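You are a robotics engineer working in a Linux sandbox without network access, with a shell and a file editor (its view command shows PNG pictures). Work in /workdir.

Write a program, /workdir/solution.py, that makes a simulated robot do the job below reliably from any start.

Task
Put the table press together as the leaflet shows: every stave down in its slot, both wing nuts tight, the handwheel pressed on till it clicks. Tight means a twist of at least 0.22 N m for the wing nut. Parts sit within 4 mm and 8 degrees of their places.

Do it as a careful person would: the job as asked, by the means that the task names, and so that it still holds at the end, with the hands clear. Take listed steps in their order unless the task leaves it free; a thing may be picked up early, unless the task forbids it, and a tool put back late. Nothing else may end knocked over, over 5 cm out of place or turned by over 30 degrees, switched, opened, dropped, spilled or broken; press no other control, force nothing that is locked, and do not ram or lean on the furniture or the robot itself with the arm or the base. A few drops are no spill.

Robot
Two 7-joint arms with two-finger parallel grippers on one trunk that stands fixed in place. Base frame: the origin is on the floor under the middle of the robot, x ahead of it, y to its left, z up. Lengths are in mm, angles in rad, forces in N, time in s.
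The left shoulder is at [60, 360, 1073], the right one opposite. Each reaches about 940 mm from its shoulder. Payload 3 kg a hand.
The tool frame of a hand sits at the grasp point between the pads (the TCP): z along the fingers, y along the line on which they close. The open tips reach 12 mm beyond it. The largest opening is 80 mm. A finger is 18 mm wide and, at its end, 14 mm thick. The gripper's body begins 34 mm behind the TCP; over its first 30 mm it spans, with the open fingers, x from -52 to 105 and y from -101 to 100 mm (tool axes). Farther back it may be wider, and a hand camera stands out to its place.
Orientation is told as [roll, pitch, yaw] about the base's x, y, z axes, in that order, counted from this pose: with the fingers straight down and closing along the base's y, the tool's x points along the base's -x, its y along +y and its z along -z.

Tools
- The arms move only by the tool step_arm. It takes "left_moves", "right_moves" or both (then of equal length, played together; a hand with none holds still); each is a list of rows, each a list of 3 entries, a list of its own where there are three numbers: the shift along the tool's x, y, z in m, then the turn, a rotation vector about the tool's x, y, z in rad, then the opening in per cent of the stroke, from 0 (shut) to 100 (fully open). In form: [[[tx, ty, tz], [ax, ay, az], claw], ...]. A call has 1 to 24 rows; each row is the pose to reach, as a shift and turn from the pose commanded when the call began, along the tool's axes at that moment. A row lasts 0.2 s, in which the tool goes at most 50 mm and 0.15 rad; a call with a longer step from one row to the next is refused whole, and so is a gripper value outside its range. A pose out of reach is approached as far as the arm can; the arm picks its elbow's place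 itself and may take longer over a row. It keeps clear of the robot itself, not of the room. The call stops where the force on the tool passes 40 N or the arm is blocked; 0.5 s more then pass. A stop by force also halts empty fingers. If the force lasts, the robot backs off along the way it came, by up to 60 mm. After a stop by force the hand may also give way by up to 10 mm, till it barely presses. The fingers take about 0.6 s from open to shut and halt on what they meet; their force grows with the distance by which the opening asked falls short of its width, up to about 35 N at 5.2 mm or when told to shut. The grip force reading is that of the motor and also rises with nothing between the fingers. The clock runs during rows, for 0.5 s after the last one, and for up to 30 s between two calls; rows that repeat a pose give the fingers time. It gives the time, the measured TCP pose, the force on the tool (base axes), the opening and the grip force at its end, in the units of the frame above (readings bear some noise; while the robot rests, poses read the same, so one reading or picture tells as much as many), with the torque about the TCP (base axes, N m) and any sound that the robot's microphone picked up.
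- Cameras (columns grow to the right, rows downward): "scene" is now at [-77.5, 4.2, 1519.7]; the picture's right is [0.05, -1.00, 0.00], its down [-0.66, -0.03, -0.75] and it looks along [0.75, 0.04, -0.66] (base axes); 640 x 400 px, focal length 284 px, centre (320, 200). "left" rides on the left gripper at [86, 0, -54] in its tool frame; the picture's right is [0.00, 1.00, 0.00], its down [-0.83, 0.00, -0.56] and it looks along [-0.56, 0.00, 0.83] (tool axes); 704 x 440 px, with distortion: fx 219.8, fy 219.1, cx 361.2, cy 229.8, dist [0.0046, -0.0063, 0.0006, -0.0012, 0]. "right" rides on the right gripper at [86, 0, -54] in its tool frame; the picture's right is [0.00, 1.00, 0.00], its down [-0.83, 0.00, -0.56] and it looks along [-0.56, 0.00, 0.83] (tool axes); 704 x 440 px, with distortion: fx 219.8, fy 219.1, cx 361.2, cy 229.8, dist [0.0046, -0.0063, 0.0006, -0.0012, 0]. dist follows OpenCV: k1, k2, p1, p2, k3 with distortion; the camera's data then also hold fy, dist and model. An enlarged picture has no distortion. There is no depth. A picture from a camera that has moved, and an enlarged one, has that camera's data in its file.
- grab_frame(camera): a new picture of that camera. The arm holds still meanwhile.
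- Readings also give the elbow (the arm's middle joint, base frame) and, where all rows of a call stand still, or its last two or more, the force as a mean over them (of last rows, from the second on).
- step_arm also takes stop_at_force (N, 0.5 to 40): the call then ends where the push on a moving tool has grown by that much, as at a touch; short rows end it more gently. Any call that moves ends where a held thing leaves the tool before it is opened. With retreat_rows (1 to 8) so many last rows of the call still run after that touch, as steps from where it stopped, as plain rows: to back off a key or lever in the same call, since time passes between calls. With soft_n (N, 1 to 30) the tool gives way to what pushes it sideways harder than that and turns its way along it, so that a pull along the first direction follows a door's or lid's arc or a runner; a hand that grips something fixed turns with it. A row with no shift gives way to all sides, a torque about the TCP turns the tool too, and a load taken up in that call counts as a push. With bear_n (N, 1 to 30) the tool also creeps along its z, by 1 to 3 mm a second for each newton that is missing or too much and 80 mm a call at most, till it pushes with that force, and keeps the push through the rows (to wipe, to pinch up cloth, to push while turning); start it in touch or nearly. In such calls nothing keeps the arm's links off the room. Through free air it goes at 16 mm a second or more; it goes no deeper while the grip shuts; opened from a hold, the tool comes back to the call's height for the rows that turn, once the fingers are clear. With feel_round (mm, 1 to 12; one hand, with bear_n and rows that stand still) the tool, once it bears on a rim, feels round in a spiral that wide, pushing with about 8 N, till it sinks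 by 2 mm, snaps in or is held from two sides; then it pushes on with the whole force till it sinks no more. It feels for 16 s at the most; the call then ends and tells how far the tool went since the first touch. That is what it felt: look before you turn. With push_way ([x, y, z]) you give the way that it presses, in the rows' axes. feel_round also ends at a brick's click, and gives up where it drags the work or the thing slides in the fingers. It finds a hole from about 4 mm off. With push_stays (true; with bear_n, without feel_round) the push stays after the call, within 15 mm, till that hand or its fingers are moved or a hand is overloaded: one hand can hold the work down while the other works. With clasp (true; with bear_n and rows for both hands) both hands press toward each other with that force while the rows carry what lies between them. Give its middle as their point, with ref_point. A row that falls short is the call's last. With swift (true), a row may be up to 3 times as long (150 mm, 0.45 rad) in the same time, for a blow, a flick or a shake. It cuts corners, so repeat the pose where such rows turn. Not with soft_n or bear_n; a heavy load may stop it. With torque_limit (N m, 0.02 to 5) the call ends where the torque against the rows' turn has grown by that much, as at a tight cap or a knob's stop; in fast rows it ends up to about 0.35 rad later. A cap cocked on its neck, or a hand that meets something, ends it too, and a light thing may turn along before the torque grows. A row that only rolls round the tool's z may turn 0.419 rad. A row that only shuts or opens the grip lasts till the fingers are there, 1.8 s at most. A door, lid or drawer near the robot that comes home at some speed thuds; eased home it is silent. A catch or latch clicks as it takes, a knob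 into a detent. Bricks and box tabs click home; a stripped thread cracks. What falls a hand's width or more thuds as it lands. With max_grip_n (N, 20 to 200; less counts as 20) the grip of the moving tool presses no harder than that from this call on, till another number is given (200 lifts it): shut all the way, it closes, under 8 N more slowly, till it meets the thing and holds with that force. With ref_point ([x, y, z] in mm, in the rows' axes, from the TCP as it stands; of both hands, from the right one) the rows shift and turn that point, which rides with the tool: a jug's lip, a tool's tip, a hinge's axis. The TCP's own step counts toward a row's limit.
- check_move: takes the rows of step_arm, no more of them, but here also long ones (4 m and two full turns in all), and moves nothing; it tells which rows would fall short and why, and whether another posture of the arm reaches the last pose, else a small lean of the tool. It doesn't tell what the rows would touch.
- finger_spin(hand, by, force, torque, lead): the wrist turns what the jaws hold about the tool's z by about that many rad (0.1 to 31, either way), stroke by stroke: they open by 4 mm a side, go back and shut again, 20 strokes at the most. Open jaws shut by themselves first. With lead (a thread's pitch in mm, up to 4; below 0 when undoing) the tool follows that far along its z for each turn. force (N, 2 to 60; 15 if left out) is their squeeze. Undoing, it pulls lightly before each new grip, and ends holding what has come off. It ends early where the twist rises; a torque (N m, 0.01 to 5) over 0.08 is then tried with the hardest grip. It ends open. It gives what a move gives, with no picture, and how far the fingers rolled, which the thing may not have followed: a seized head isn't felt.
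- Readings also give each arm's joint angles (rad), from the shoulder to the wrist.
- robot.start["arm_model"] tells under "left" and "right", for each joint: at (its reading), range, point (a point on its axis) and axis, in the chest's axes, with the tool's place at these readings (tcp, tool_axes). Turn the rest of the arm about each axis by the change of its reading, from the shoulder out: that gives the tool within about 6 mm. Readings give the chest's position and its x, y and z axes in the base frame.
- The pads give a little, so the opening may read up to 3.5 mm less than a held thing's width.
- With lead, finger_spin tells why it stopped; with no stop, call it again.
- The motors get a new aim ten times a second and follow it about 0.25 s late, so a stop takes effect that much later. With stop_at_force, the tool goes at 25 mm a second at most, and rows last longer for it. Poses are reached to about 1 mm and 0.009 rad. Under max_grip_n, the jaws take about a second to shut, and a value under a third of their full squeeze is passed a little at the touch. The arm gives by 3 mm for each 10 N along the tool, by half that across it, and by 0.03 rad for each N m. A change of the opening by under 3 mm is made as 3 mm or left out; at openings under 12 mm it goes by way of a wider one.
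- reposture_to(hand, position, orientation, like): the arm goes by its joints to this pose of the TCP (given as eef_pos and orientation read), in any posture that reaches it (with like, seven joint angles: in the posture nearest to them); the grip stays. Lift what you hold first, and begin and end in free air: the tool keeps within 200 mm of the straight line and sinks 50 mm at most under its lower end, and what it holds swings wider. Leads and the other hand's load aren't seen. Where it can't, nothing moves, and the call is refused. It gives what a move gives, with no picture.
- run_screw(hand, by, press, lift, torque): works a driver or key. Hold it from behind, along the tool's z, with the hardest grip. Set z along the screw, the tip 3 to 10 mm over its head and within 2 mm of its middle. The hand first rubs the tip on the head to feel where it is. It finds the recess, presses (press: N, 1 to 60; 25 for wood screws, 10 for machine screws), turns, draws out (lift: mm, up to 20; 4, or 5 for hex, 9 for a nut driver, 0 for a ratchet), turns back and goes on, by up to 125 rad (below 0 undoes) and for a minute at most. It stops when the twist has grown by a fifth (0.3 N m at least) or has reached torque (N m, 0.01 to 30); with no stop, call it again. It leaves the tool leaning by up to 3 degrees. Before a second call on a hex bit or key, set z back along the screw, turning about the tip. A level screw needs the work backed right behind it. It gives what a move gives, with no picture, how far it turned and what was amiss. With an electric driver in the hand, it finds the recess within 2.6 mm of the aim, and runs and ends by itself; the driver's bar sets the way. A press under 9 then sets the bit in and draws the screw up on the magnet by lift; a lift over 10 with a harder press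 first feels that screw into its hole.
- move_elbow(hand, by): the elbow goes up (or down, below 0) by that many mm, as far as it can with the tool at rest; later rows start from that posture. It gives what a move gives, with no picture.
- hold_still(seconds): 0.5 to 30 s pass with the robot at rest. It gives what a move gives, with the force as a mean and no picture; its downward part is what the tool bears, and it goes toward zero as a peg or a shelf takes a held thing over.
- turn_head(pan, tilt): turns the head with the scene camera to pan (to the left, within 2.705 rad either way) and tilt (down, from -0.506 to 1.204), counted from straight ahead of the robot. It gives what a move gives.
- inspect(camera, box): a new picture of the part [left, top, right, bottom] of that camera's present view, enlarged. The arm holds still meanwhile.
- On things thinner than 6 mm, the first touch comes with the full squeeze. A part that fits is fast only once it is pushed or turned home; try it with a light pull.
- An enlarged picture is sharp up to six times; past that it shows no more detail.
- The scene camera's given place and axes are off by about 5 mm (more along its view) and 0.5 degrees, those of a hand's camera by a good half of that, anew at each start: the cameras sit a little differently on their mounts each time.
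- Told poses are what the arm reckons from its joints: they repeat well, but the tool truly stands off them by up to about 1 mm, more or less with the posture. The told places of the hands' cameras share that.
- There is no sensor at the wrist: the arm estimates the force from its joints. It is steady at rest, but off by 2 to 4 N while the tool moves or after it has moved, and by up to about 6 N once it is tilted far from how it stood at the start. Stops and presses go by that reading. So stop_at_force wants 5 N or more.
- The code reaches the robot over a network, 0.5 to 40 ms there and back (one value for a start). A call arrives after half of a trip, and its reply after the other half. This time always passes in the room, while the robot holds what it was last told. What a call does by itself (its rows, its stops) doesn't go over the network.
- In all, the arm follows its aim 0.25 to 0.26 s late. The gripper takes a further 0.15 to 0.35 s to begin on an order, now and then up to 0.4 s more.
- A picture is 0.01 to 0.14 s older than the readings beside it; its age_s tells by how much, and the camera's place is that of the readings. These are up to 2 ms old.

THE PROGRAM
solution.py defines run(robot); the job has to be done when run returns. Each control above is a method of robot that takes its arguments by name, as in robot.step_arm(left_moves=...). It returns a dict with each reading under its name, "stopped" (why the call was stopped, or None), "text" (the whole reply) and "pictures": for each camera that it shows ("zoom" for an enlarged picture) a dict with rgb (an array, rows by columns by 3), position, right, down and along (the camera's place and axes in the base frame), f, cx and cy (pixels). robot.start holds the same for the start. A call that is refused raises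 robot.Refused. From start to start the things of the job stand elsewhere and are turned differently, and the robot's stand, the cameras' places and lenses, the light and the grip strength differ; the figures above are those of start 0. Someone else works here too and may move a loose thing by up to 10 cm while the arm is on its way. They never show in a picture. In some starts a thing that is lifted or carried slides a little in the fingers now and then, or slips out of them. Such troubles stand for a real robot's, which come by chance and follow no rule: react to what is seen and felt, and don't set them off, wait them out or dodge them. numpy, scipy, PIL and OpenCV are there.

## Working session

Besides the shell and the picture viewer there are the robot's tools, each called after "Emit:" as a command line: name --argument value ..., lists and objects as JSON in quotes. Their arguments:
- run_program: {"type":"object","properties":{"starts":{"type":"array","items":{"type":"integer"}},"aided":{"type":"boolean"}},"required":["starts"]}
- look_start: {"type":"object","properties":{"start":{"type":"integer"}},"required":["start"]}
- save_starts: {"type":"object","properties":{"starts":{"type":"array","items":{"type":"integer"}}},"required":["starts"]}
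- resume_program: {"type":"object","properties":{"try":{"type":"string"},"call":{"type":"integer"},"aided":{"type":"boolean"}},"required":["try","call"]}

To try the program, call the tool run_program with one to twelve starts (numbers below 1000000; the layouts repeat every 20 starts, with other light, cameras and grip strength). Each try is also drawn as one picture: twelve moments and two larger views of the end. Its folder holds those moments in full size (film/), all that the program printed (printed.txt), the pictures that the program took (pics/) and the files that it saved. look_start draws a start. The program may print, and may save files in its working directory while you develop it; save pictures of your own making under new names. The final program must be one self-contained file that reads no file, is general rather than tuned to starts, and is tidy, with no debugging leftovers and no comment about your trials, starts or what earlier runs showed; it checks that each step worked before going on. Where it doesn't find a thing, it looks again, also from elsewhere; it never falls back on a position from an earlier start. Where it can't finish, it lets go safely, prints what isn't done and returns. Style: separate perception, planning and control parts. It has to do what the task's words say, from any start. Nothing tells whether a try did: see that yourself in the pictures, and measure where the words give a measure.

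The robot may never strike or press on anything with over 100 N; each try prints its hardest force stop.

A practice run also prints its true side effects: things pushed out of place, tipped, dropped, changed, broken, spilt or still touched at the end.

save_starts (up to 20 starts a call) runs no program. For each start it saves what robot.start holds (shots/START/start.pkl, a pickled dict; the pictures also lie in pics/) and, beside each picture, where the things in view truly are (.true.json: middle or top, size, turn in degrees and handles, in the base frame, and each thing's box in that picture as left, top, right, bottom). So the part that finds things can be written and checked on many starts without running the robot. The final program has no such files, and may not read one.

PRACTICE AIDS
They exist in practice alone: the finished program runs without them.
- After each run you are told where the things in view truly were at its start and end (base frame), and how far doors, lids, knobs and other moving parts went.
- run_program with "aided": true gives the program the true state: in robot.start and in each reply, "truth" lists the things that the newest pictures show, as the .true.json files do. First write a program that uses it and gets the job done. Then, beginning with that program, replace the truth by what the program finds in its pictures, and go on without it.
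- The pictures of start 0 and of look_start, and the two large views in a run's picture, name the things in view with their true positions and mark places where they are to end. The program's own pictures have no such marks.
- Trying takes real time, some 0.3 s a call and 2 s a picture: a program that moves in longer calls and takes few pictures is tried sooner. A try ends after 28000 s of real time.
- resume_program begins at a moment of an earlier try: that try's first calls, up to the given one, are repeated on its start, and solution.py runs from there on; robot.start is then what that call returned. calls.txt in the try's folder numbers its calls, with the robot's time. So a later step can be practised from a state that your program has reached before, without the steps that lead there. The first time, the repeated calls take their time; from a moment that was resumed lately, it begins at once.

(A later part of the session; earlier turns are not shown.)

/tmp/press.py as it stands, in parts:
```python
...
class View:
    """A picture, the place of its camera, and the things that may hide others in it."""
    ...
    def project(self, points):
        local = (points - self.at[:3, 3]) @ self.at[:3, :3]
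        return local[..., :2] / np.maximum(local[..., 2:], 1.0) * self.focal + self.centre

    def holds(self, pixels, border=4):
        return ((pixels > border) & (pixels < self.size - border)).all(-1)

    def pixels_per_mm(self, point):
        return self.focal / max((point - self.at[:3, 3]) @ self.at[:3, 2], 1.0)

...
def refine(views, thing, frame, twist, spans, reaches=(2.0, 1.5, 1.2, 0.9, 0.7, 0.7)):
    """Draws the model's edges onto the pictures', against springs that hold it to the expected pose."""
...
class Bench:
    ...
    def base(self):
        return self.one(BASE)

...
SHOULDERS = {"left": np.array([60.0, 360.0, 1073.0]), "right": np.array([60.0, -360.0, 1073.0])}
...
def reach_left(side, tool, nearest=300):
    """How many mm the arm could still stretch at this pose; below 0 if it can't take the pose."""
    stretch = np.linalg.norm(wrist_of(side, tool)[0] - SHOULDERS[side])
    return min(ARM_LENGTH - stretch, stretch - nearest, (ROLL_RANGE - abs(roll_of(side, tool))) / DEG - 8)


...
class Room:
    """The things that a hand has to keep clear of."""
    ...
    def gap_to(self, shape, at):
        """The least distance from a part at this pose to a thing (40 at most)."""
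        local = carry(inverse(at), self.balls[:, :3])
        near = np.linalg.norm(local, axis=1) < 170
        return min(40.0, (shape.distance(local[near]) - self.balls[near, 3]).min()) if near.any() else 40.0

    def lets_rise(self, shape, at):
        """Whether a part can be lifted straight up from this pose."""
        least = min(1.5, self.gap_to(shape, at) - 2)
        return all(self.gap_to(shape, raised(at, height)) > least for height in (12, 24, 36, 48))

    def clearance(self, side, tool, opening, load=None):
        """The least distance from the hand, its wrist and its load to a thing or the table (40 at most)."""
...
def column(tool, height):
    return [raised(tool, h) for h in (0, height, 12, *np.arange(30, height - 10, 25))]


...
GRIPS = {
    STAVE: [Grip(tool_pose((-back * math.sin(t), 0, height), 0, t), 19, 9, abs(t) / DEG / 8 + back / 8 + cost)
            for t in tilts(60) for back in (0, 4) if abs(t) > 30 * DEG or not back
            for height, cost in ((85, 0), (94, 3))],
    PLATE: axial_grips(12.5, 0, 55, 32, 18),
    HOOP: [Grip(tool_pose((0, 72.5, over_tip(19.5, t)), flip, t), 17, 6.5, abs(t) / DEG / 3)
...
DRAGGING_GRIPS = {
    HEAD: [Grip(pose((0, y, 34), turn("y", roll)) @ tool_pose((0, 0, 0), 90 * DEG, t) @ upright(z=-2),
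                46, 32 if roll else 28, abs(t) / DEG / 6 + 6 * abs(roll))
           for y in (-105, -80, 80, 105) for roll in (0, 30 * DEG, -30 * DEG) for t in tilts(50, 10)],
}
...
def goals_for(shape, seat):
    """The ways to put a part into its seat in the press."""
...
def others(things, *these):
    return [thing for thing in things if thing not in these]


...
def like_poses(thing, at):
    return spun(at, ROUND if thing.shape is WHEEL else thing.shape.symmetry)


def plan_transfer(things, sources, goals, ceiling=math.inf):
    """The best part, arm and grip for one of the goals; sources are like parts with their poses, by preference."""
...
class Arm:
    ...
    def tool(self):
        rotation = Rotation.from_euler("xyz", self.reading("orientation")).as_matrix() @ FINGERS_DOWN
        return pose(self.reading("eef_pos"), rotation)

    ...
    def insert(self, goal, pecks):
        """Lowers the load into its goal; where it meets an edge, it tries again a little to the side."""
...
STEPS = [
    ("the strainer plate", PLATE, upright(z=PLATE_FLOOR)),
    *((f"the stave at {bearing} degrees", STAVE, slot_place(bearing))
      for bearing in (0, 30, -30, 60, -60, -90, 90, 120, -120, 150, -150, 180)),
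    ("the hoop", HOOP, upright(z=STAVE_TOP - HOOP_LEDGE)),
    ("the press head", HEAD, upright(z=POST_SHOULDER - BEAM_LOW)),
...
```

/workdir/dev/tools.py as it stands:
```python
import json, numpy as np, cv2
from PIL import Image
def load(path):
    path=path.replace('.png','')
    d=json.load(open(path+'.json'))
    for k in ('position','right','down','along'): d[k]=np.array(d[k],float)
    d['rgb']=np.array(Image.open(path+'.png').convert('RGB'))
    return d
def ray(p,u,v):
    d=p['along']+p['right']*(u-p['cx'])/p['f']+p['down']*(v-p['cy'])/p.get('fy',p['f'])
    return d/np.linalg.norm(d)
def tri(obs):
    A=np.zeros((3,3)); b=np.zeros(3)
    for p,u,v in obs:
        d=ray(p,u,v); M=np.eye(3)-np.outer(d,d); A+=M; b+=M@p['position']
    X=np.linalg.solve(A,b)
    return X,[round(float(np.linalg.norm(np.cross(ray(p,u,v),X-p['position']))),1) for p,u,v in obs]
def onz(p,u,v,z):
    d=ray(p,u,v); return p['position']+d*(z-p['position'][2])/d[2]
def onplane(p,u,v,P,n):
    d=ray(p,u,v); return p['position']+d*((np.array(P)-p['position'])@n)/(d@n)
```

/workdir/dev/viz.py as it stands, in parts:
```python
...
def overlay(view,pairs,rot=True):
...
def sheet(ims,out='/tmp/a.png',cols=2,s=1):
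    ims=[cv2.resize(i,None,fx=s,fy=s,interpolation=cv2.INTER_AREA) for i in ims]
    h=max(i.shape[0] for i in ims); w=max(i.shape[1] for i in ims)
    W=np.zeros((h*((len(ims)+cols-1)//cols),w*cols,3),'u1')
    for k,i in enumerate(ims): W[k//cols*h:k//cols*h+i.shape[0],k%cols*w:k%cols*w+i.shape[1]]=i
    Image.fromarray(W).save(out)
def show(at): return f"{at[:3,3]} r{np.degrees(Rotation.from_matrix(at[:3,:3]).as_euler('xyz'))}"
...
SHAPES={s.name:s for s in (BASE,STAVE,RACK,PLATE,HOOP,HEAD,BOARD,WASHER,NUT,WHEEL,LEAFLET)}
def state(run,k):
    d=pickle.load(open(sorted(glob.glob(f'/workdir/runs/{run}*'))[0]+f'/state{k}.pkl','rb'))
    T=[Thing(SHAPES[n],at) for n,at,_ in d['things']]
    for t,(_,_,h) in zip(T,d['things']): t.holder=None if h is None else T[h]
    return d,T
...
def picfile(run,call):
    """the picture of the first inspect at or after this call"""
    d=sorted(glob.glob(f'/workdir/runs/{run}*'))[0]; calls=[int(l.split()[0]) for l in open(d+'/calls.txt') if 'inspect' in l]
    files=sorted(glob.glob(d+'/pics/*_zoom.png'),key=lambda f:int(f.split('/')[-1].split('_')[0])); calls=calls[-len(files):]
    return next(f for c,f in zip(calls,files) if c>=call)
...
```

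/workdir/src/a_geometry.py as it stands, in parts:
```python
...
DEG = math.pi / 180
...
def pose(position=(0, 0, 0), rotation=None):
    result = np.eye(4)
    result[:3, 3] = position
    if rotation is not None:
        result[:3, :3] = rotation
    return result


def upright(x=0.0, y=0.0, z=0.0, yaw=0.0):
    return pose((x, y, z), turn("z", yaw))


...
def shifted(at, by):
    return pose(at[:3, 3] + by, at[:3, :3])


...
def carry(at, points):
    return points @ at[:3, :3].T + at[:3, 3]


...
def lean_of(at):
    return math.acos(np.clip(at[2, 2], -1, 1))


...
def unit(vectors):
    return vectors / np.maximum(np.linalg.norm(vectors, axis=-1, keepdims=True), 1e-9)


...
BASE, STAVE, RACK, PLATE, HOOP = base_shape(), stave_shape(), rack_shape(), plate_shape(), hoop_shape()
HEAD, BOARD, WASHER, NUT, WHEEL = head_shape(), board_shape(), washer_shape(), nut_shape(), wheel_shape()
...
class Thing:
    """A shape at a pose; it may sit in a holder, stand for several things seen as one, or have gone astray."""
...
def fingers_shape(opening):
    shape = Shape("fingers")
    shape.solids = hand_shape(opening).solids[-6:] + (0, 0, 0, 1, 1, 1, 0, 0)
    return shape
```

```bash
cd /workdir && for s in 0 13 14 15 18 19; do echo "-- $s"; W=190 dev/p 029_start$s | awk '/=== 17/,/=== 19/' | grep "see wing nut\|twist_about" | awk '/see wing/ {gsub(/.*d\[/,""); gsub(/\]r.*s=/," s="); printf "\n   [%s] ", $0} /twist_about/ {printf "%s ", $3}' | cut -c1-200 | head -14; echo; done
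```

```text
-- 0

   [-0.1  0.2  4.3 s=0.89 n=106] 
   [ 0.3 -0.3 -4.  s=0.86 n=90] 0.01 -0.01 0.08 0.01 0.07 0.08 0.05 0.21 0.45 0.33 0.48 0.52 0.78 
   [-0.5  0.1 -3.2 s=0.89 n=98] 
   [-0.3 -0.   3.  s=0.87 n=109] 
   [-0.4  0.  -2.9 s=0.85 n=107] 0.02 0.01 -0.09 0.04 -0.03 0.18 0.16 0.19 0.22 0.47 0.51 0.09 0.62 0.87 
   [-0.8 -0.3 -3.  s=0.86 n=95] 

-- 13

   [0.4 1.2 3.1 s=0.88 n=100] 
   [-0.  -0.5 -3.8 s=0.94 n=86] 0.16 0.14 0.13 0.17 0.22 0.16 0.19 0.27 0.29 0.27 0.38 0.57 0.61 0.66 0.77 
   [ 0.4 -0.1 -3.4 s=0.94 n=87] 
   [-0.7  0.2  3.6 s=0.94 n=111] 
   [-1.4 -0.1 -2.9 s=0.91 n=86] 0.04 0.05 0.07 0.03 0.11 0.13 0.08 0.23 0.35 0.40 0.32 0.54 0.50 0.66 
   [-1.1 -0.1 -3.4 s=0.89 n=89] 

-- 14

   [0.  1.3 4.8 s=0.93 n=106] 
   [ 0.2  0.2 -3.3 s=0.88 n=104] 0.13 0.13 0.09 -0.00 0.02 0.22 0.16 0.26 0.39 0.36 0.31 0.51 0.69 
   [-0.   0.2 -3.6 s=0.91 n=87] 
   [ 0.2 -0.4  4.5 s=0.93 n=107] 
   [ 0.7 -0.3 -3.4 s=0.87 n=96] 0.10 0.04 0.02 -0.03 -0.03 -0.00 0.22 0.35 0.34 0.45 0.56 -0.05 -0.03 0.99 1.25 
   [ 0.9  0.8 -2.8 s=0.93 n=99] 

-- 15

   [-0.1 -0.1  0.9 s=0.91 n=108] 
   [ 0.3  0.7 -6.  s=0.87 n=92] 0.09 0.08 -0.04 0.01 0.03 0.04 0.01 0.06 0.03 0.03 0.49 0.53 0.69 
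   [ 0.1  0.4 -5.2 s=0.86 n=98] 
   [ 0.2 -0.8 -1.2 s=0.83 n=109] 
   [ 0.   0.3 -0.2 s=0.87 n=110] 
   [0.8 9.3 0.3 s=0.92 n=99] 
   [-0.6 -0.   0.1 s=0.92 n=108] 
   [1.3 0.1 1.1 s=0.87 n=104] 
   [ 0.  -1.   6.1 s=0.84 n=109] 
   [-0.2 -0.8 -1.2 s=0.90 n=107] -0.13 -0.25 -0.23 -0.33 -0.29 -0.28 -0.26 -0.29 -0.31 -0.20 0.23 0.25 0.49 
   [-0.4 -0.5 -4.3 s=0.88 n=96] 

-- 18

   [-0.1 -0.4  3.3 s=0.90 n=100] 
   [ 0.5 -0.2 -3.6 s=0.90 n=97] 0.10 0.21 0.01 0.09 0.28 0.19 0.31 0.22 0.30 0.20 0.62 0.74 
   [ 0.1  0.1 -4.  s=0.88 n=85] 
   [-0.6  0.   2.7 s=0.86 n=109] 
   [-1.5 -0.5 -2.6 s=0.93 n=103] 0.20 0.19 0.11 0.20 0.11 0.07 0.07 0.08 0.32 0.64 0.64 0.84 
   [-0.7 -0.7 -3.5 s=0.92 n=96] 

-- 19

   [ 1.3 -0.6  5.3 s=0.85 n=111] 
   [ 0.3  0.1 -0.1 s=0.94 n=96] 
   [ 1.  -0.1 -0.5 s=0.90 n=92] 0.36 0.35 0.50 0.16 0.36 0.22 0.27 0.16 0.27 0.10 0.36 0.15 0.11 0.31 0.36 0.30 0.33 0.14 0.22 
   [1.2 0.5 0.  s=0.89 n=97] 0.41 0.20 0.19 0.08 0.20 0.29 0.41 0.30 0.31 0.35 0.17 0.33 0.26 0.19 0.23 0.12 0.32 0.12 0.30 
   [-0.6  0.4  1.1 s=0.87 n=100] 0.39 0.19 0.08 0.18 0.16 0.11 0.33 0.19 0.14 0.27 0.30 0.30 0.22 0.25 0.22 0.23 0.44 0.30 0.11 
   [-0.9  0.4 -1.  s=0.89 n=95] 
   [-0.1 -0.1 -1.1 s=0.91 n=96] 0.27 0.27 0.18 0.07 0.17 0.09 0.34 0.14 0.21 0.19 0.20 0.25 0.36 0.15 0.13 0.23 0.28 0.25 0.18 
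   [ 0.5 -1.3  1.5 s=0.91 n=99] 0.49 0.25 0.17 0.27 0.18 0.17 0.22 0.20 0.33 0.19 0.27 0.13 0.34 0.36 0.22 0.21 0.20 0.21 0.33 
   [ 1.3 -0.1 -1.7 s=0.86 n=97] 0.30 0.35 0.02 0.18 -0.02 0.19 0.20 0.42 0.20 0.25 0.21 -0.01 0.30 0.29 0.19 0.22 0.06 0.14 0.28 
   [-0.   1.4  0.  s=0.90 n=109] 
   [-1.   0.1 -4.8 s=0.90 n=88] 0.44 0.24 0.16 0.20 0.35 0.17 0.30 0.33 0.27 0.43 0.40 0.77 1.09 
   [-0.5 -0.1 -5.8 s=0.89 n=86] 
   [0.7 1.9 5.7 s=0.91 n=110] 
```

```bash
cd /workdir && cat > /tmp/t1.py <<'EOF'
import sys; sys.path.insert(0,'/workdir/dev')
from viz import *
d,T=state('029_start17',14)
for t in T:
    if not t.holder: print(t.shape.name, show(t.at))
h=[t for t in T if t.shape is HEAD][0]; w=[t for t in T if t.shape is WHEEL][0]
goals=goals_for(HEAD,T[0].at@STEPS[14][2])
for things in (T,others(T,w)):
    room=Room(others(things,h)); print('gap',room.gap_to(HEAD,h.at),room.lets_rise(HEAD,h.at))
    for nm,gr in (('std',GRIPS[HEAD]),('drag',DRAGGING_GRIPS[HEAD])):
        R=[(side,g,s) for side,g,s in product(SHOULDERS,gr,like_poses(h,h.at)) if reach_left(side,s@g.tool)>6]
        C=[(min(room.clearance(side,p,g.opening) for p in column(s@g.tool,45)),side,show(s@g.tool)) for side,g,s in R]
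        print(nm,len(R),sorted(C)[::-1][:3])
    for dy in (-40,-80,-120,-160,-200,-240):
        for dx in (0,-30):
            e=shifted(h.at,(dx,dy,0)); t=plan_transfer(things,[(h,e)],goals)
            print(dx,dy,round(room.gap_to(HEAD,e),1),t and round(t.cost),end=' | ')
    print()
EOF
python3 /tmp/t1.py
```

```text
base [790.55  50.32 739.59] r[-0.05 -0.02  0.02]
rack [656.99 347.74 739.06] r[ 0.04  0.13 13.47]
board [ 664.45 -346.24  739.54] r[-0.02 -0.07 -1.14]
handwheel [ 886.71 -215.03  739.49] r[ 0.02 -0.01 40.  ]
press head [900.33  -7.95 738.88] r[-0.04  0.    3.53]
leaflet [998.49 -76.21 738.71] r[ 0.01  0.01 -2.08]
gap 3.1570475961958664 False
std 0 []
drag 7 [(np.float64(-26.134009771138892), 'left', '[893.03  98.11 774.14] r[142.98  33.86  70.76]'), (np.float64(-26.13400977113895), 'left', '[893.03  98.11 774.14] r[-142.98  -33.86 -109.24]'), (np.float64(-30.373369264124648), 'left', '[892.95  97.81 774.31] r[-146.3   -25.69 -102.58]')]
0 -40 0.7 None | -30 -40 -7.2 None | 0 -80 0.4 None | -30 -80 -6.7 40 | 0 -120 -3.6 13 | -30 -120 -3.6 13 | 0 -160 -3.6 9 | -30 -160 -3.6 9 | 0 -200 -3.7 9 | -30 -200 -3.7 8 | 0 -240 -3.6 9 | -30 -240 -3.6 8 | 
gap 3.1570475961958664 False
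std 0 []
drag 7 [(np.float64(-26.134009771138892), 'left', '[893.03  98.11 774.14] r[142.98  33.86  70.76]'), (np.float64(-26.13400977113895), 'left', '[893.03  98.11 774.14] r[-142.98  -33.86 -109.24]'), (np.float64(-30.373369264124648), 'left', '[892.95  97.81 774.31] r[-146.3   -25.69 -102.58]')]
0 -40 0.7 None | -30 -40 -7.2 None | 0 -80 3.7 None | -30 -80 -6.7 40 | 0 -120 19.0 13 | -30 -120 -1.6 13 | 0 -160 40.0 9 | -30 -160 28.4 9 | 0 -200 40.0 9 | -30 -200 40.0 8 | 0 -240 40.0 9 | -30 -240 40.0 8 | 
```

```bash
cd /workdir && cat > /tmp/t2.py <<'EOF'
import sys; sys.path.insert(0,'/workdir/dev')
from viz import *
rows=[]
for d in sorted(glob.glob('/workdir/runs/029_start*')):
    for h in pickle.load(open(d+'/held.pkl','rb')):
        if h['name']!='stave': continue
        c=carry(h['found'],STAVE.centre); T=[t for t in h['truth'] or [] if t['name']=='stave']
        if not T: continue
        t=min(T,key=lambda t:np.linalg.norm(t['centre']-c)); e=(np.array(t['centre'])-c)@h['found'][:3,:3]; e0=(np.array(t['centre'])-carry(h['at'],STAVE.centre))@h['at'][:3,:3]
        tilt=math.degrees(math.acos(-(h['at'][:3,2]@h['tool'][:3,2])))
        rows.append((tilt,*e,e0[2]))
        if abs(e[2])>2.5 or abs(e0[2])>4 or abs(e[0])>2.2: print(d[-2:],h['call'],f"tilt {tilt:.0f} s={h['support']:.2f} err",e.round(1),'prior',e0.round(1),'truetilt',t['tilt'],'est',round(lean_of(h['found'])/DEG,1))
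R=np.array(rows); print(len(R))
for lo,hi in ((0,22),(22,70)):
    m=R[(R[:,0]>=lo)&(R[:,0]<hi)]; print(lo,len(m),'median',np.median(m,0),'mad',np.median(np.abs(m-np.median(m,0)),0))
EOF
python3 /tmp/t2.py
```

```text
Traceback (most recent call last):
  File "/tmp/t2.py", line 10, in <module>
    tilt=math.degrees(math.acos(-(h['at'][:3,2]@h['tool'][:3,2])))
                      ~~~~~~~~~^^^^^^^^^^^^^^^^^^^^^^^^^^^^^^^^^^
ValueError: math domain error
```

```bash
cd /workdir && sed -i "s/math.acos(-(h\['at'\]\[:3,2\]@h\['tool'\]\[:3,2\]))/math.acos(min(1,-(h['at'][:3,2]@h['tool'][:3,2])))/" /tmp/t2.py && python3 /tmp/t2.py
```

```text
t0 193 tilt 5 s=0.87 err [1.5 0.  2.6] prior [1.5 0.  1.2] truetilt 18 est 18.2
t0 196 tilt 5 s=0.70 err [0.8 0.1 2.8] prior [0.8 0.5 2.8] truetilt 18 est 18.1
t0 221 tilt 60 s=0.80 err [-2.2 -0.7 -0.4] prior [-2.2 -0.6 -0.4] truetilt 0 est 0.1
t0 242 tilt 60 s=0.82 err [-2.3 -0.2 -0.9] prior [-2.4  0.3 -2.3] truetilt 1 est 0.2
t0 245 tilt 60 s=0.95 err [-2.3 -0.1 -1.2] prior [-2.3 -0.3 -1.5] truetilt 1 est 0.1
13 84 tilt 15 s=0.96 err [ 0.6 -0.2 -0.5] prior [  0.6  -0.4 -14. ] truetilt 12 est 12.2
13 231 tilt 60 s=0.90 err [ 0.8 -0.1  2.8] prior [ 0.7 -0.1  2.9] truetilt 0 est 0.2
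13 331 tilt 0 s=0.78 err [ 0.5 -0.6  1.1] prior [  0.5  -0.2 -14.2] truetilt 0 est 0.1
14 225 tilt 60 s=0.82 err [ 0.1  0.5 -3.6] prior [0.1 0.1 1. ] truetilt 0 est 0.2
14 228 tilt 60 s=0.97 err [0.4 0.4 3.1] prior [ 0.4  0.5 -2.8] truetilt 9 est 9.2
14 231 tilt 60 s=1.00 err [-0.2  0.8  3.9] prior [-0.3  0.9  2.5] truetilt 0 est 0.1
15 200 tilt 60 s=0.36 err [  0.4  -0.1 -20. ] prior [  0.4  -0.1 -20.1] truetilt 1 est 0.3
15 203 tilt 60 s=0.92 err [-0.1 -0.5 -9.9] prior [ -0.1  -0.4 -20.3] truetilt 1 est 0.2
15 240 tilt 60 s=0.96 err [-0.5  0.  -3.9] prior [ -0.5   0.5 -23.2] truetilt 1 est 0.5
16 107 tilt 0 s=0.72 err [ 0.9  0.1 -2.5] prior [ 0.9 -0.4  0.5] truetilt 18 est 18.3
16 190 tilt 5 s=0.52 err [ -5.4  -1.5 -13.2] prior [-5.4 -1.3 -4. ] truetilt 19 est 0.3
16 193 tilt 5 s=0.59 err [ -5.4  -0.4 -18.2] prior [ -5.4  -0.3 -13.8] truetilt 21 est 8.9
17 201 tilt 60 s=0.89 err [ 2.7  0.4 -2.7] prior [2.8 0.4 0.3] truetilt 0 est 0.5
17 204 tilt 60 s=0.93 err [ 2.3  0.7 -0.6] prior [ 2.3  0.3 -3.6] truetilt 1 est 0.3
18 324 tilt 15 s=0.71 err [ 1.9 -0.  -3.1] prior [ 1.9  0.3 -2.9] truetilt 0 est 0.2
18 357 tilt 20 s=0.72 err [  1.1  -0.1 -22.9] prior [  1.1   0.2 -14.1] truetilt 1 est 0.3
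18 360 tilt 20 s=0.77 err [  1.1  -0.1 -24. ] prior [  1.1  -0.  -22.7] truetilt 1 est 0.3
18 363 tilt 20 s=0.94 err [ 0.9 -1.2  0.1] prior [  0.9  -1.1 -23.8] truetilt 1 est 0.2
19 309 tilt 60 s=0.92 err [ 2.6  0.9 -0.3] prior [ 2.7  0.4 -0.3] truetilt 0 est 0.1
19 312 tilt 60 s=0.97 err [2.5 0.8 5.1] prior [2.6 0.8 0.5] truetilt 0 est 0.1
19 337 tilt 15 s=0.87 err [-0.7 -0.5  2.9] prior [-0.7 -0.2  0.2] truetilt 0 est 0.1
19 340 tilt 15 s=0.78 err [-1.  -0.7  3.3] prior [-1.  -0.5  3.5] truetilt 0 est 0.2
19 394 tilt 20 s=0.74 err [-1.7 -0.2  1.3] prior [ -1.7   0.2 -12.3] truetilt 0 est 0.3
185
0 154 median [ 5.    0.49 -0.08  0.87  0.81] mad [4.98 0.65 0.42 0.65 0.59]
22 31 median [60.    0.09  0.    0.06  0.19] mad [0.   0.67 0.44 0.65 0.61]
```

```bash
cd /workdir && cat > dev/held.py <<'EOF'
import sys; sys.path.insert(0,'/workdir/dev')
from viz import *
def cases(pattern,name='stave'):
    for d in sorted(glob.glob(f'/workdir/runs/{pattern}*')):
        try: H=pickle.load(open(d+'/held.pkl','rb'))
        except FileNotFoundError: continue
        for h in H:
            if h['name']==name: h['run']=d.split('/')[-1]; yield h
def build(h):
    p=load(picfile(h['run']+'/',h['call'])) if 0 else load(picfile_exact(h['run'],h['call']))
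    thing=Thing(SHAPES[h['name']],h['at'])
    v=View(p,np.eye(4),[Thing(SHAPES[n],a) for n,a in h['screens']]+[thing,Thing(fingers_shape(round(h['width'])),h['tool'])]); v.at=h['cam']
    return v,thing
def picfile_exact(run,call):
    d=f'/workdir/runs/{run}'; calls=[int(l.split()[0]) for l in open(d+'/calls.txt') if 'inspect' in l]
    files=sorted(glob.glob(d+'/pics/*_zoom.png'),key=lambda f:int(f.split('/')[-1].split('_')[0])); calls=calls[-len(files):]
    return next(f for c,f in zip(calls,files) if c>=call)
def true_at(h):
    c=carry(h['found'],STAVE.centre); T=[t for t in h['truth'] or [] if t['name']=='stave']
    t=min(T,key=lambda t:np.linalg.norm(t['centre']-c)); e=(np.array(t['centre'])-c)@h['found'][:3,:3]
    return h['found']@upright(z=e[2]-0.7),t
EOF
cat > /tmp/t3.py <<'EOF'
import sys; sys.path.insert(0,'/workdir/dev')
from held import *
want={('15',200),('15',203),('18',357),('18',360),('14',231),('19',312),('16',190),('19',340),('13',84)}
ims=[]
for h in cases('029'):
    if (h['run'].split('start')[1],h['call']) in want:
        v,t=build(h); im=overlay(v,[(t,true_at(h)[0])]).copy(); cv2.putText(im,f"{h['run'][-2:]}:{h['call']}",(4,20),0,0.7,(255,255,0),2); ims.append(im[:,142:562] )
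        cv2.putText(ims[-1],f"{h['run'][-2:]}:{h['call']}",(4,20),0,0.7,(255,255,0),2) if 0 else None
        print(h['run'],h['call'],im.shape)
sheet(ims,cols=5,s=0.9)
EOF
python3 /tmp/t3.py
```

```text
029_start13 84 (442, 704, 3)
029_start14 231 (442, 704, 3)
029_start15 200 (442, 704, 3)
029_start15 203 (442, 704, 3)
029_start16 190 (442, 704, 3)
029_start18 357 (442, 704, 3)
029_start18 360 (442, 704, 3)
029_start19 312 (442, 704, 3)
029_start19 340 (442, 704, 3)
```

View /tmp/a.png

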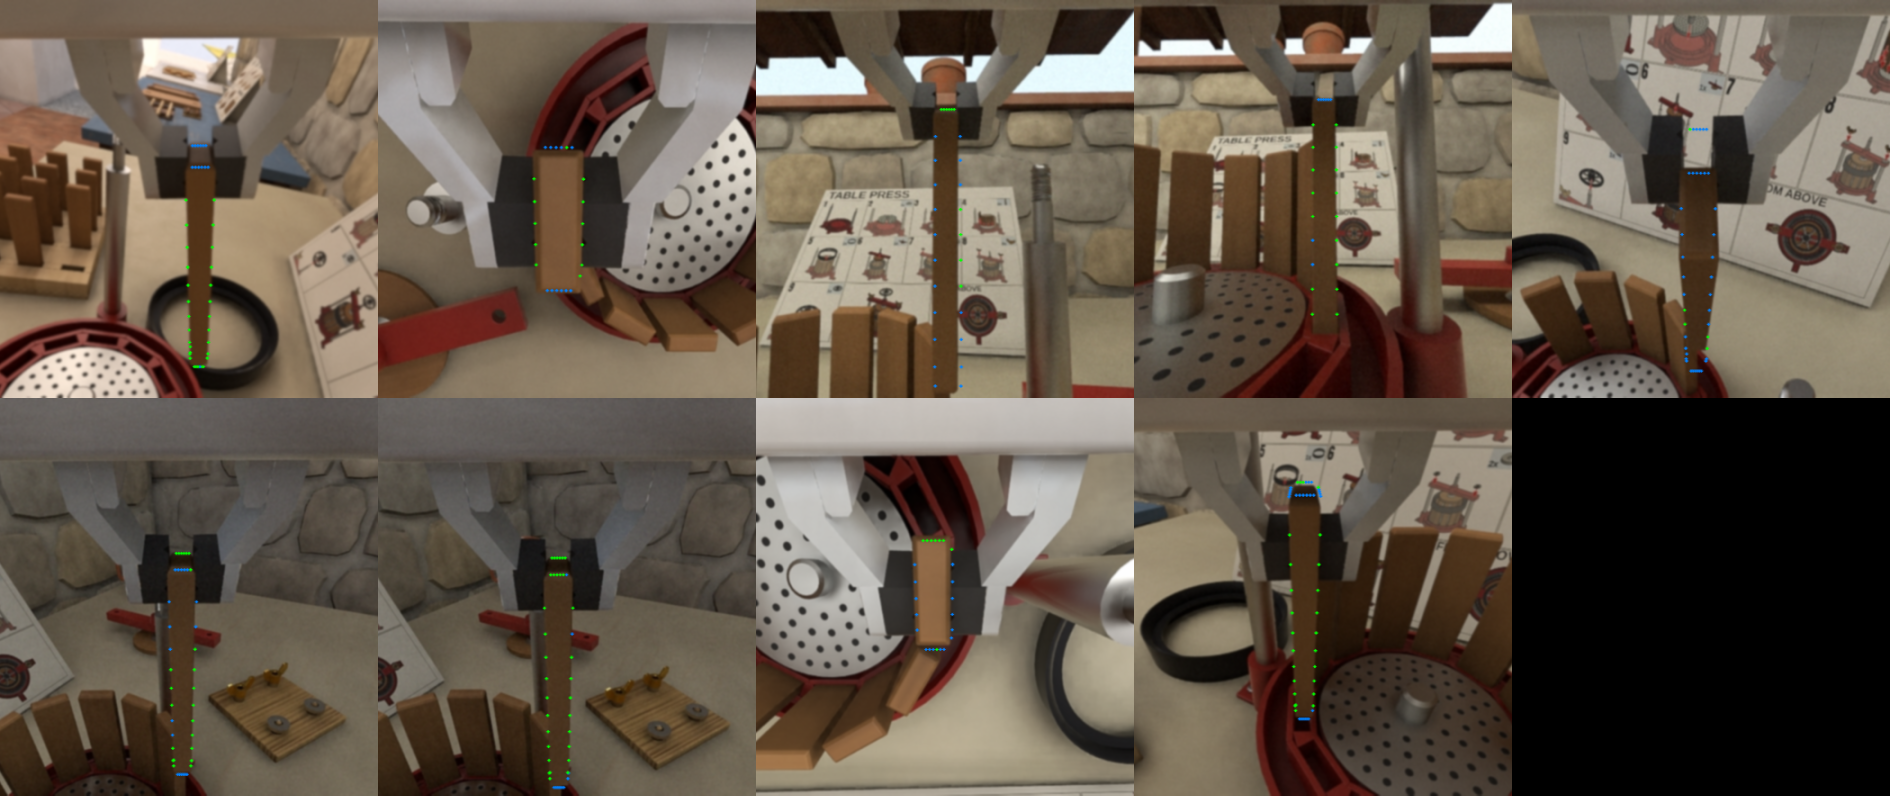

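```bash
cd /workdir && cat > /tmp/t4.py <<'EOF'
import sys; sys.path.insert(0,'/workdir/dev')
from held import *
def ends_contrast(view, at, tol=0.035, span=(0.8,6)):
    corners = carry(at, np.array(list(product((-12, 12), [0], (0.5, 99.5)))))
    pixels = view.project(corners); first, last = pixels[:, 1].argmin(), pixels[:, 1].argmax()
    way = unit(pixels[last] - pixels[first])
    def colours(spots):
        return np.log(cv2.remap(view.image, spots[None].astype(np.float32), None, cv2.INTER_LINEAR, borderMode=cv2.BORDER_REPLICATE)[0] + 6)
    line = np.linspace(pixels[first], pixels[last], 40)[6:-6]; line=line[view.holds(line)]
    wood = np.median(colours(line), 0)
    out=[]
    for k, sign in ((first, 1), (last, -1)):
        steps = np.linspace(*span, 8)[:, None] * sign * way * view.pixels_per_mm(corners[k])
        w=[]
        for s in (steps,-steps):
            d = colours(pixels[k]+s) - wood; m=d.mean(1)
            like=np.exp(-0.5*(np.linalg.norm(d-m[:,None],axis=1)/tol)**2-0.5*(m/0.6)**2)
            w.append(np.where(view.holds(pixels[k]+s),like,np.nan))
        out.append(0 if np.isnan(w).any() else w[0].mean()-w[1].mean())
    return out
data=[]
part=int(sys.argv[1])
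for i,h in enumerate(cases('029')):
    if i%2!=part or not [t for t in h['truth'] or [] if t['name']=='stave']: continue
    v,t=build(h); tr,tt=true_at(h); tool=h['tool']
    if abs(tt['tilt']-lean_of(tr)/DEG)>5: continue
    e0=((tr-h['at'])[:3,3])@h['at'][:3,2]; base=h['at']@upright(z=e0)
    frame, spans = pose(tool[:3, 3], base[:3, :3]), np.array([0.3, 1.0, 1.0, 0.02, 0.003, 0.01])
    rows=[]
    for by in np.arange(-30,30.1,1.5):
        m=refine([v], Thing(STAVE, base @ upright(z=-by), includes=(t,)), frame, np.zeros(6), spans, (1.2, 0.9, 0.7, 0.7))
        rows.append([by,((m.at-base)[:3,3])@base[:3,2],m.support,m.count,*[x for tol in (0.08,0.14,0.22) for x in ends_contrast(v,m.at,tol)]])
    eye=unit(carry(base,STAVE.centre)-v.at[:3,3])
    data.append(dict(id=(h['run'][-2:],h['call']),e0=e0,rows=np.array(rows),steep=abs(eye@base[:3,2])))
pickle.dump(data,open(f'/tmp/slide{part}.pkl','wb'))
EOF
time (python3 /tmp/t4.py 0 & python3 /tmp/t4.py 1; wait)
cat > /tmp/t5.py <<'EOF'
import pickle,numpy as np
D=pickle.load(open('/tmp/slide0.pkl','rb'))+pickle.load(open('/tmp/slide1.pkl','rb'))
print(len(D),np.percentile([d['steep'] for d in D],[5,50,80,90,95]))
def ev(f,name,show=False):
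    bad=[];errs=[]
    for d in D:
        R=d['rows']; k=f(R).argmax(); errs.append(R[k,1])
        if abs(R[k,1])>3.5: bad.append((d['id'],round(R[k,1],1),round(d['steep'],2),round(f(R)[k]-f(R)[np.abs(R[:,1])<2.5].max(),2)))
    print(name,len(bad),'mad',np.median(np.abs(errs)).round(2),bad if show else '')
ev(lambda R:(R[:,2]-.5)*R[:,3],'old'); ev(lambda R:R[:,2],'support')
for j,tol in enumerate((.08,.14,.22)):
    for w in (0.1,0.2,0.4,1,10): ev(lambda R:R[:,2]+w*(R[:,4+2*j]+R[:,5+2*j]),f'tol{tol} w{w}',show=(j==1 and w==0.4))
EOF
python3 /tmp/t5.py
```

```text
183 [0.13726209 0.71148708 0.7639238  0.85249105 0.99855625]
old 15 mad 1.04 
support 20 mad 1.12 
tol0.08 w0.1 12 mad 1.04 
tol0.08 w0.2 15 mad 1.04 
tol0.08 w0.4 30 mad 1.2 
tol0.08 w1 62 mad 1.51 
tol0.08 w10 87 mad 2.97 
tol0.14 w0.1 10 mad 1.04 
tol0.14 w0.2 11 mad 0.47 
tol0.14 w0.4 20 mad 1.05 [(('13', 115), np.float64(7.7), np.float64(0.66), np.float64(0.12)), (('14', 104), np.float64(-6.1), np.float64(0.6), np.float64(0.02)), (('15', 151), np.float64(-11.8), np.float64(0.7), np.float64(0.0)), (('16', 110), np.float64(-13.5), np.float64(0.73), np.float64(0.22)), (('16', 135), np.float64(6.1), np.float64(0.82), np.float64(0.16)), (('17', 351), np.float64(7.4), np.float64(0.72), np.float64(0.28)), (('18', 134), np.float64(4.4), np.float64(0.81), np.float64(0.07)), (('19', 107), np.float64(6.0), np.float64(0.73), np.float64(0.04)), (('19', 337), np.float64(-4.3), np.float64(0.57), np.float64(0.06)), (('19', 394), np.float64(-4.6), np.float64(0.58), np.float64(0.05)), (('13', 112), np.float64(4.4), np.float64(0.66), np.float64(0.15)), (('13', 385), np.float64(-7.3), np.float64(0.65), np.float64(0.05)), (('14', 107), np.float64(-5.9), np.float64(0.61), np.float64(0.22)), (('15', 315), np.float64(-10.5), np.float64(0.72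), np.float64(0.06)), (('17', 201), np.float64(-4.3), np.float64(1.0), np.float64(0.17)), (('17', 300), np.float64(-12.2), np.float64(0.73), np.float64(0.01)), (('18', 106), np.float64(5.9), np.float64(0.78), np.float64(0.08)), (('18', 363), np.float64(16.4), np.float64(0.58), np.float64(0.01)), (('19', 110), np.float64(-10.7), np.float64(0.72), np.float64(0.62)), (('19', 312), np.float64(-4.6), np.float64(1.0), np.float64(0.2))]
tol0.14 w1 46 mad 1.33 
tol0.14 w10 70 mad 1.58 
tol0.22 w0.1 10 mad 0.48 
tol0.22 w0.2 14 mad 0.47 
tol0.22 w0.4 18 mad 0.48 
tol0.22 w1 36 mad 1.1 
tol0.22 w10 60 mad 1.55 
real	1m44.072s
user	3m24.802s
sys	0m0.452s
```

```bash
cd /workdir; ls; wc -l src/*.py; ls dev runs | head -100
```

```text
dev
pics
runs
shots
solution.py
src
start0
   459 src/a_geometry.py
   431 src/b_perception.py
   576 src/c_planning.py
   266 src/d_control.py
   443 src/e_job.py
  2175 total
dev:
base.py
build.py
ed.py
held.py
hooks.py
layouts.py
log.py
m_base.py
m_base2.py
m_parts.py
m_parts2.py
m_parts3.py
measure.py
mont.py
p
pecks.py
pics.py
plan_all.py
tools.py
viz.py
x1.py
x10.py
x2.py
x3.py
x4.py
x4lib.py
x5.py
x6.py
x6lib.py
x7.py
x8.py
x9.py

runs:
002_start1
003_start0
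004_start0
005_start0
006_start0
007_start0
008_start0
009_start0
010_start0
011_start0
012_start0
013_start0
014_start0
015_start0
016_start0
017_start0
018_start1
018_start11
018_start12
018_start16
018_start17
018_start2
018_start4
018_start5
018_start6
018_start9
019_start17
020_start0
021_start0
022_start0
023_start0
024_start0
025_start0
026_start1
026_start2
026_start3
026_start4
026_start5
026_start6
027_start1
027_start10
027_start11
027_start12
027_start2
027_start3
027_start4
027_start5
027_start6
027_start7
027_start8
027_start9
028_start1
028_start11
028_start12
028_start9
029_start0
029_start13
029_start14
029_start15
029_start16
029_start17
029_start18
029_start19
```

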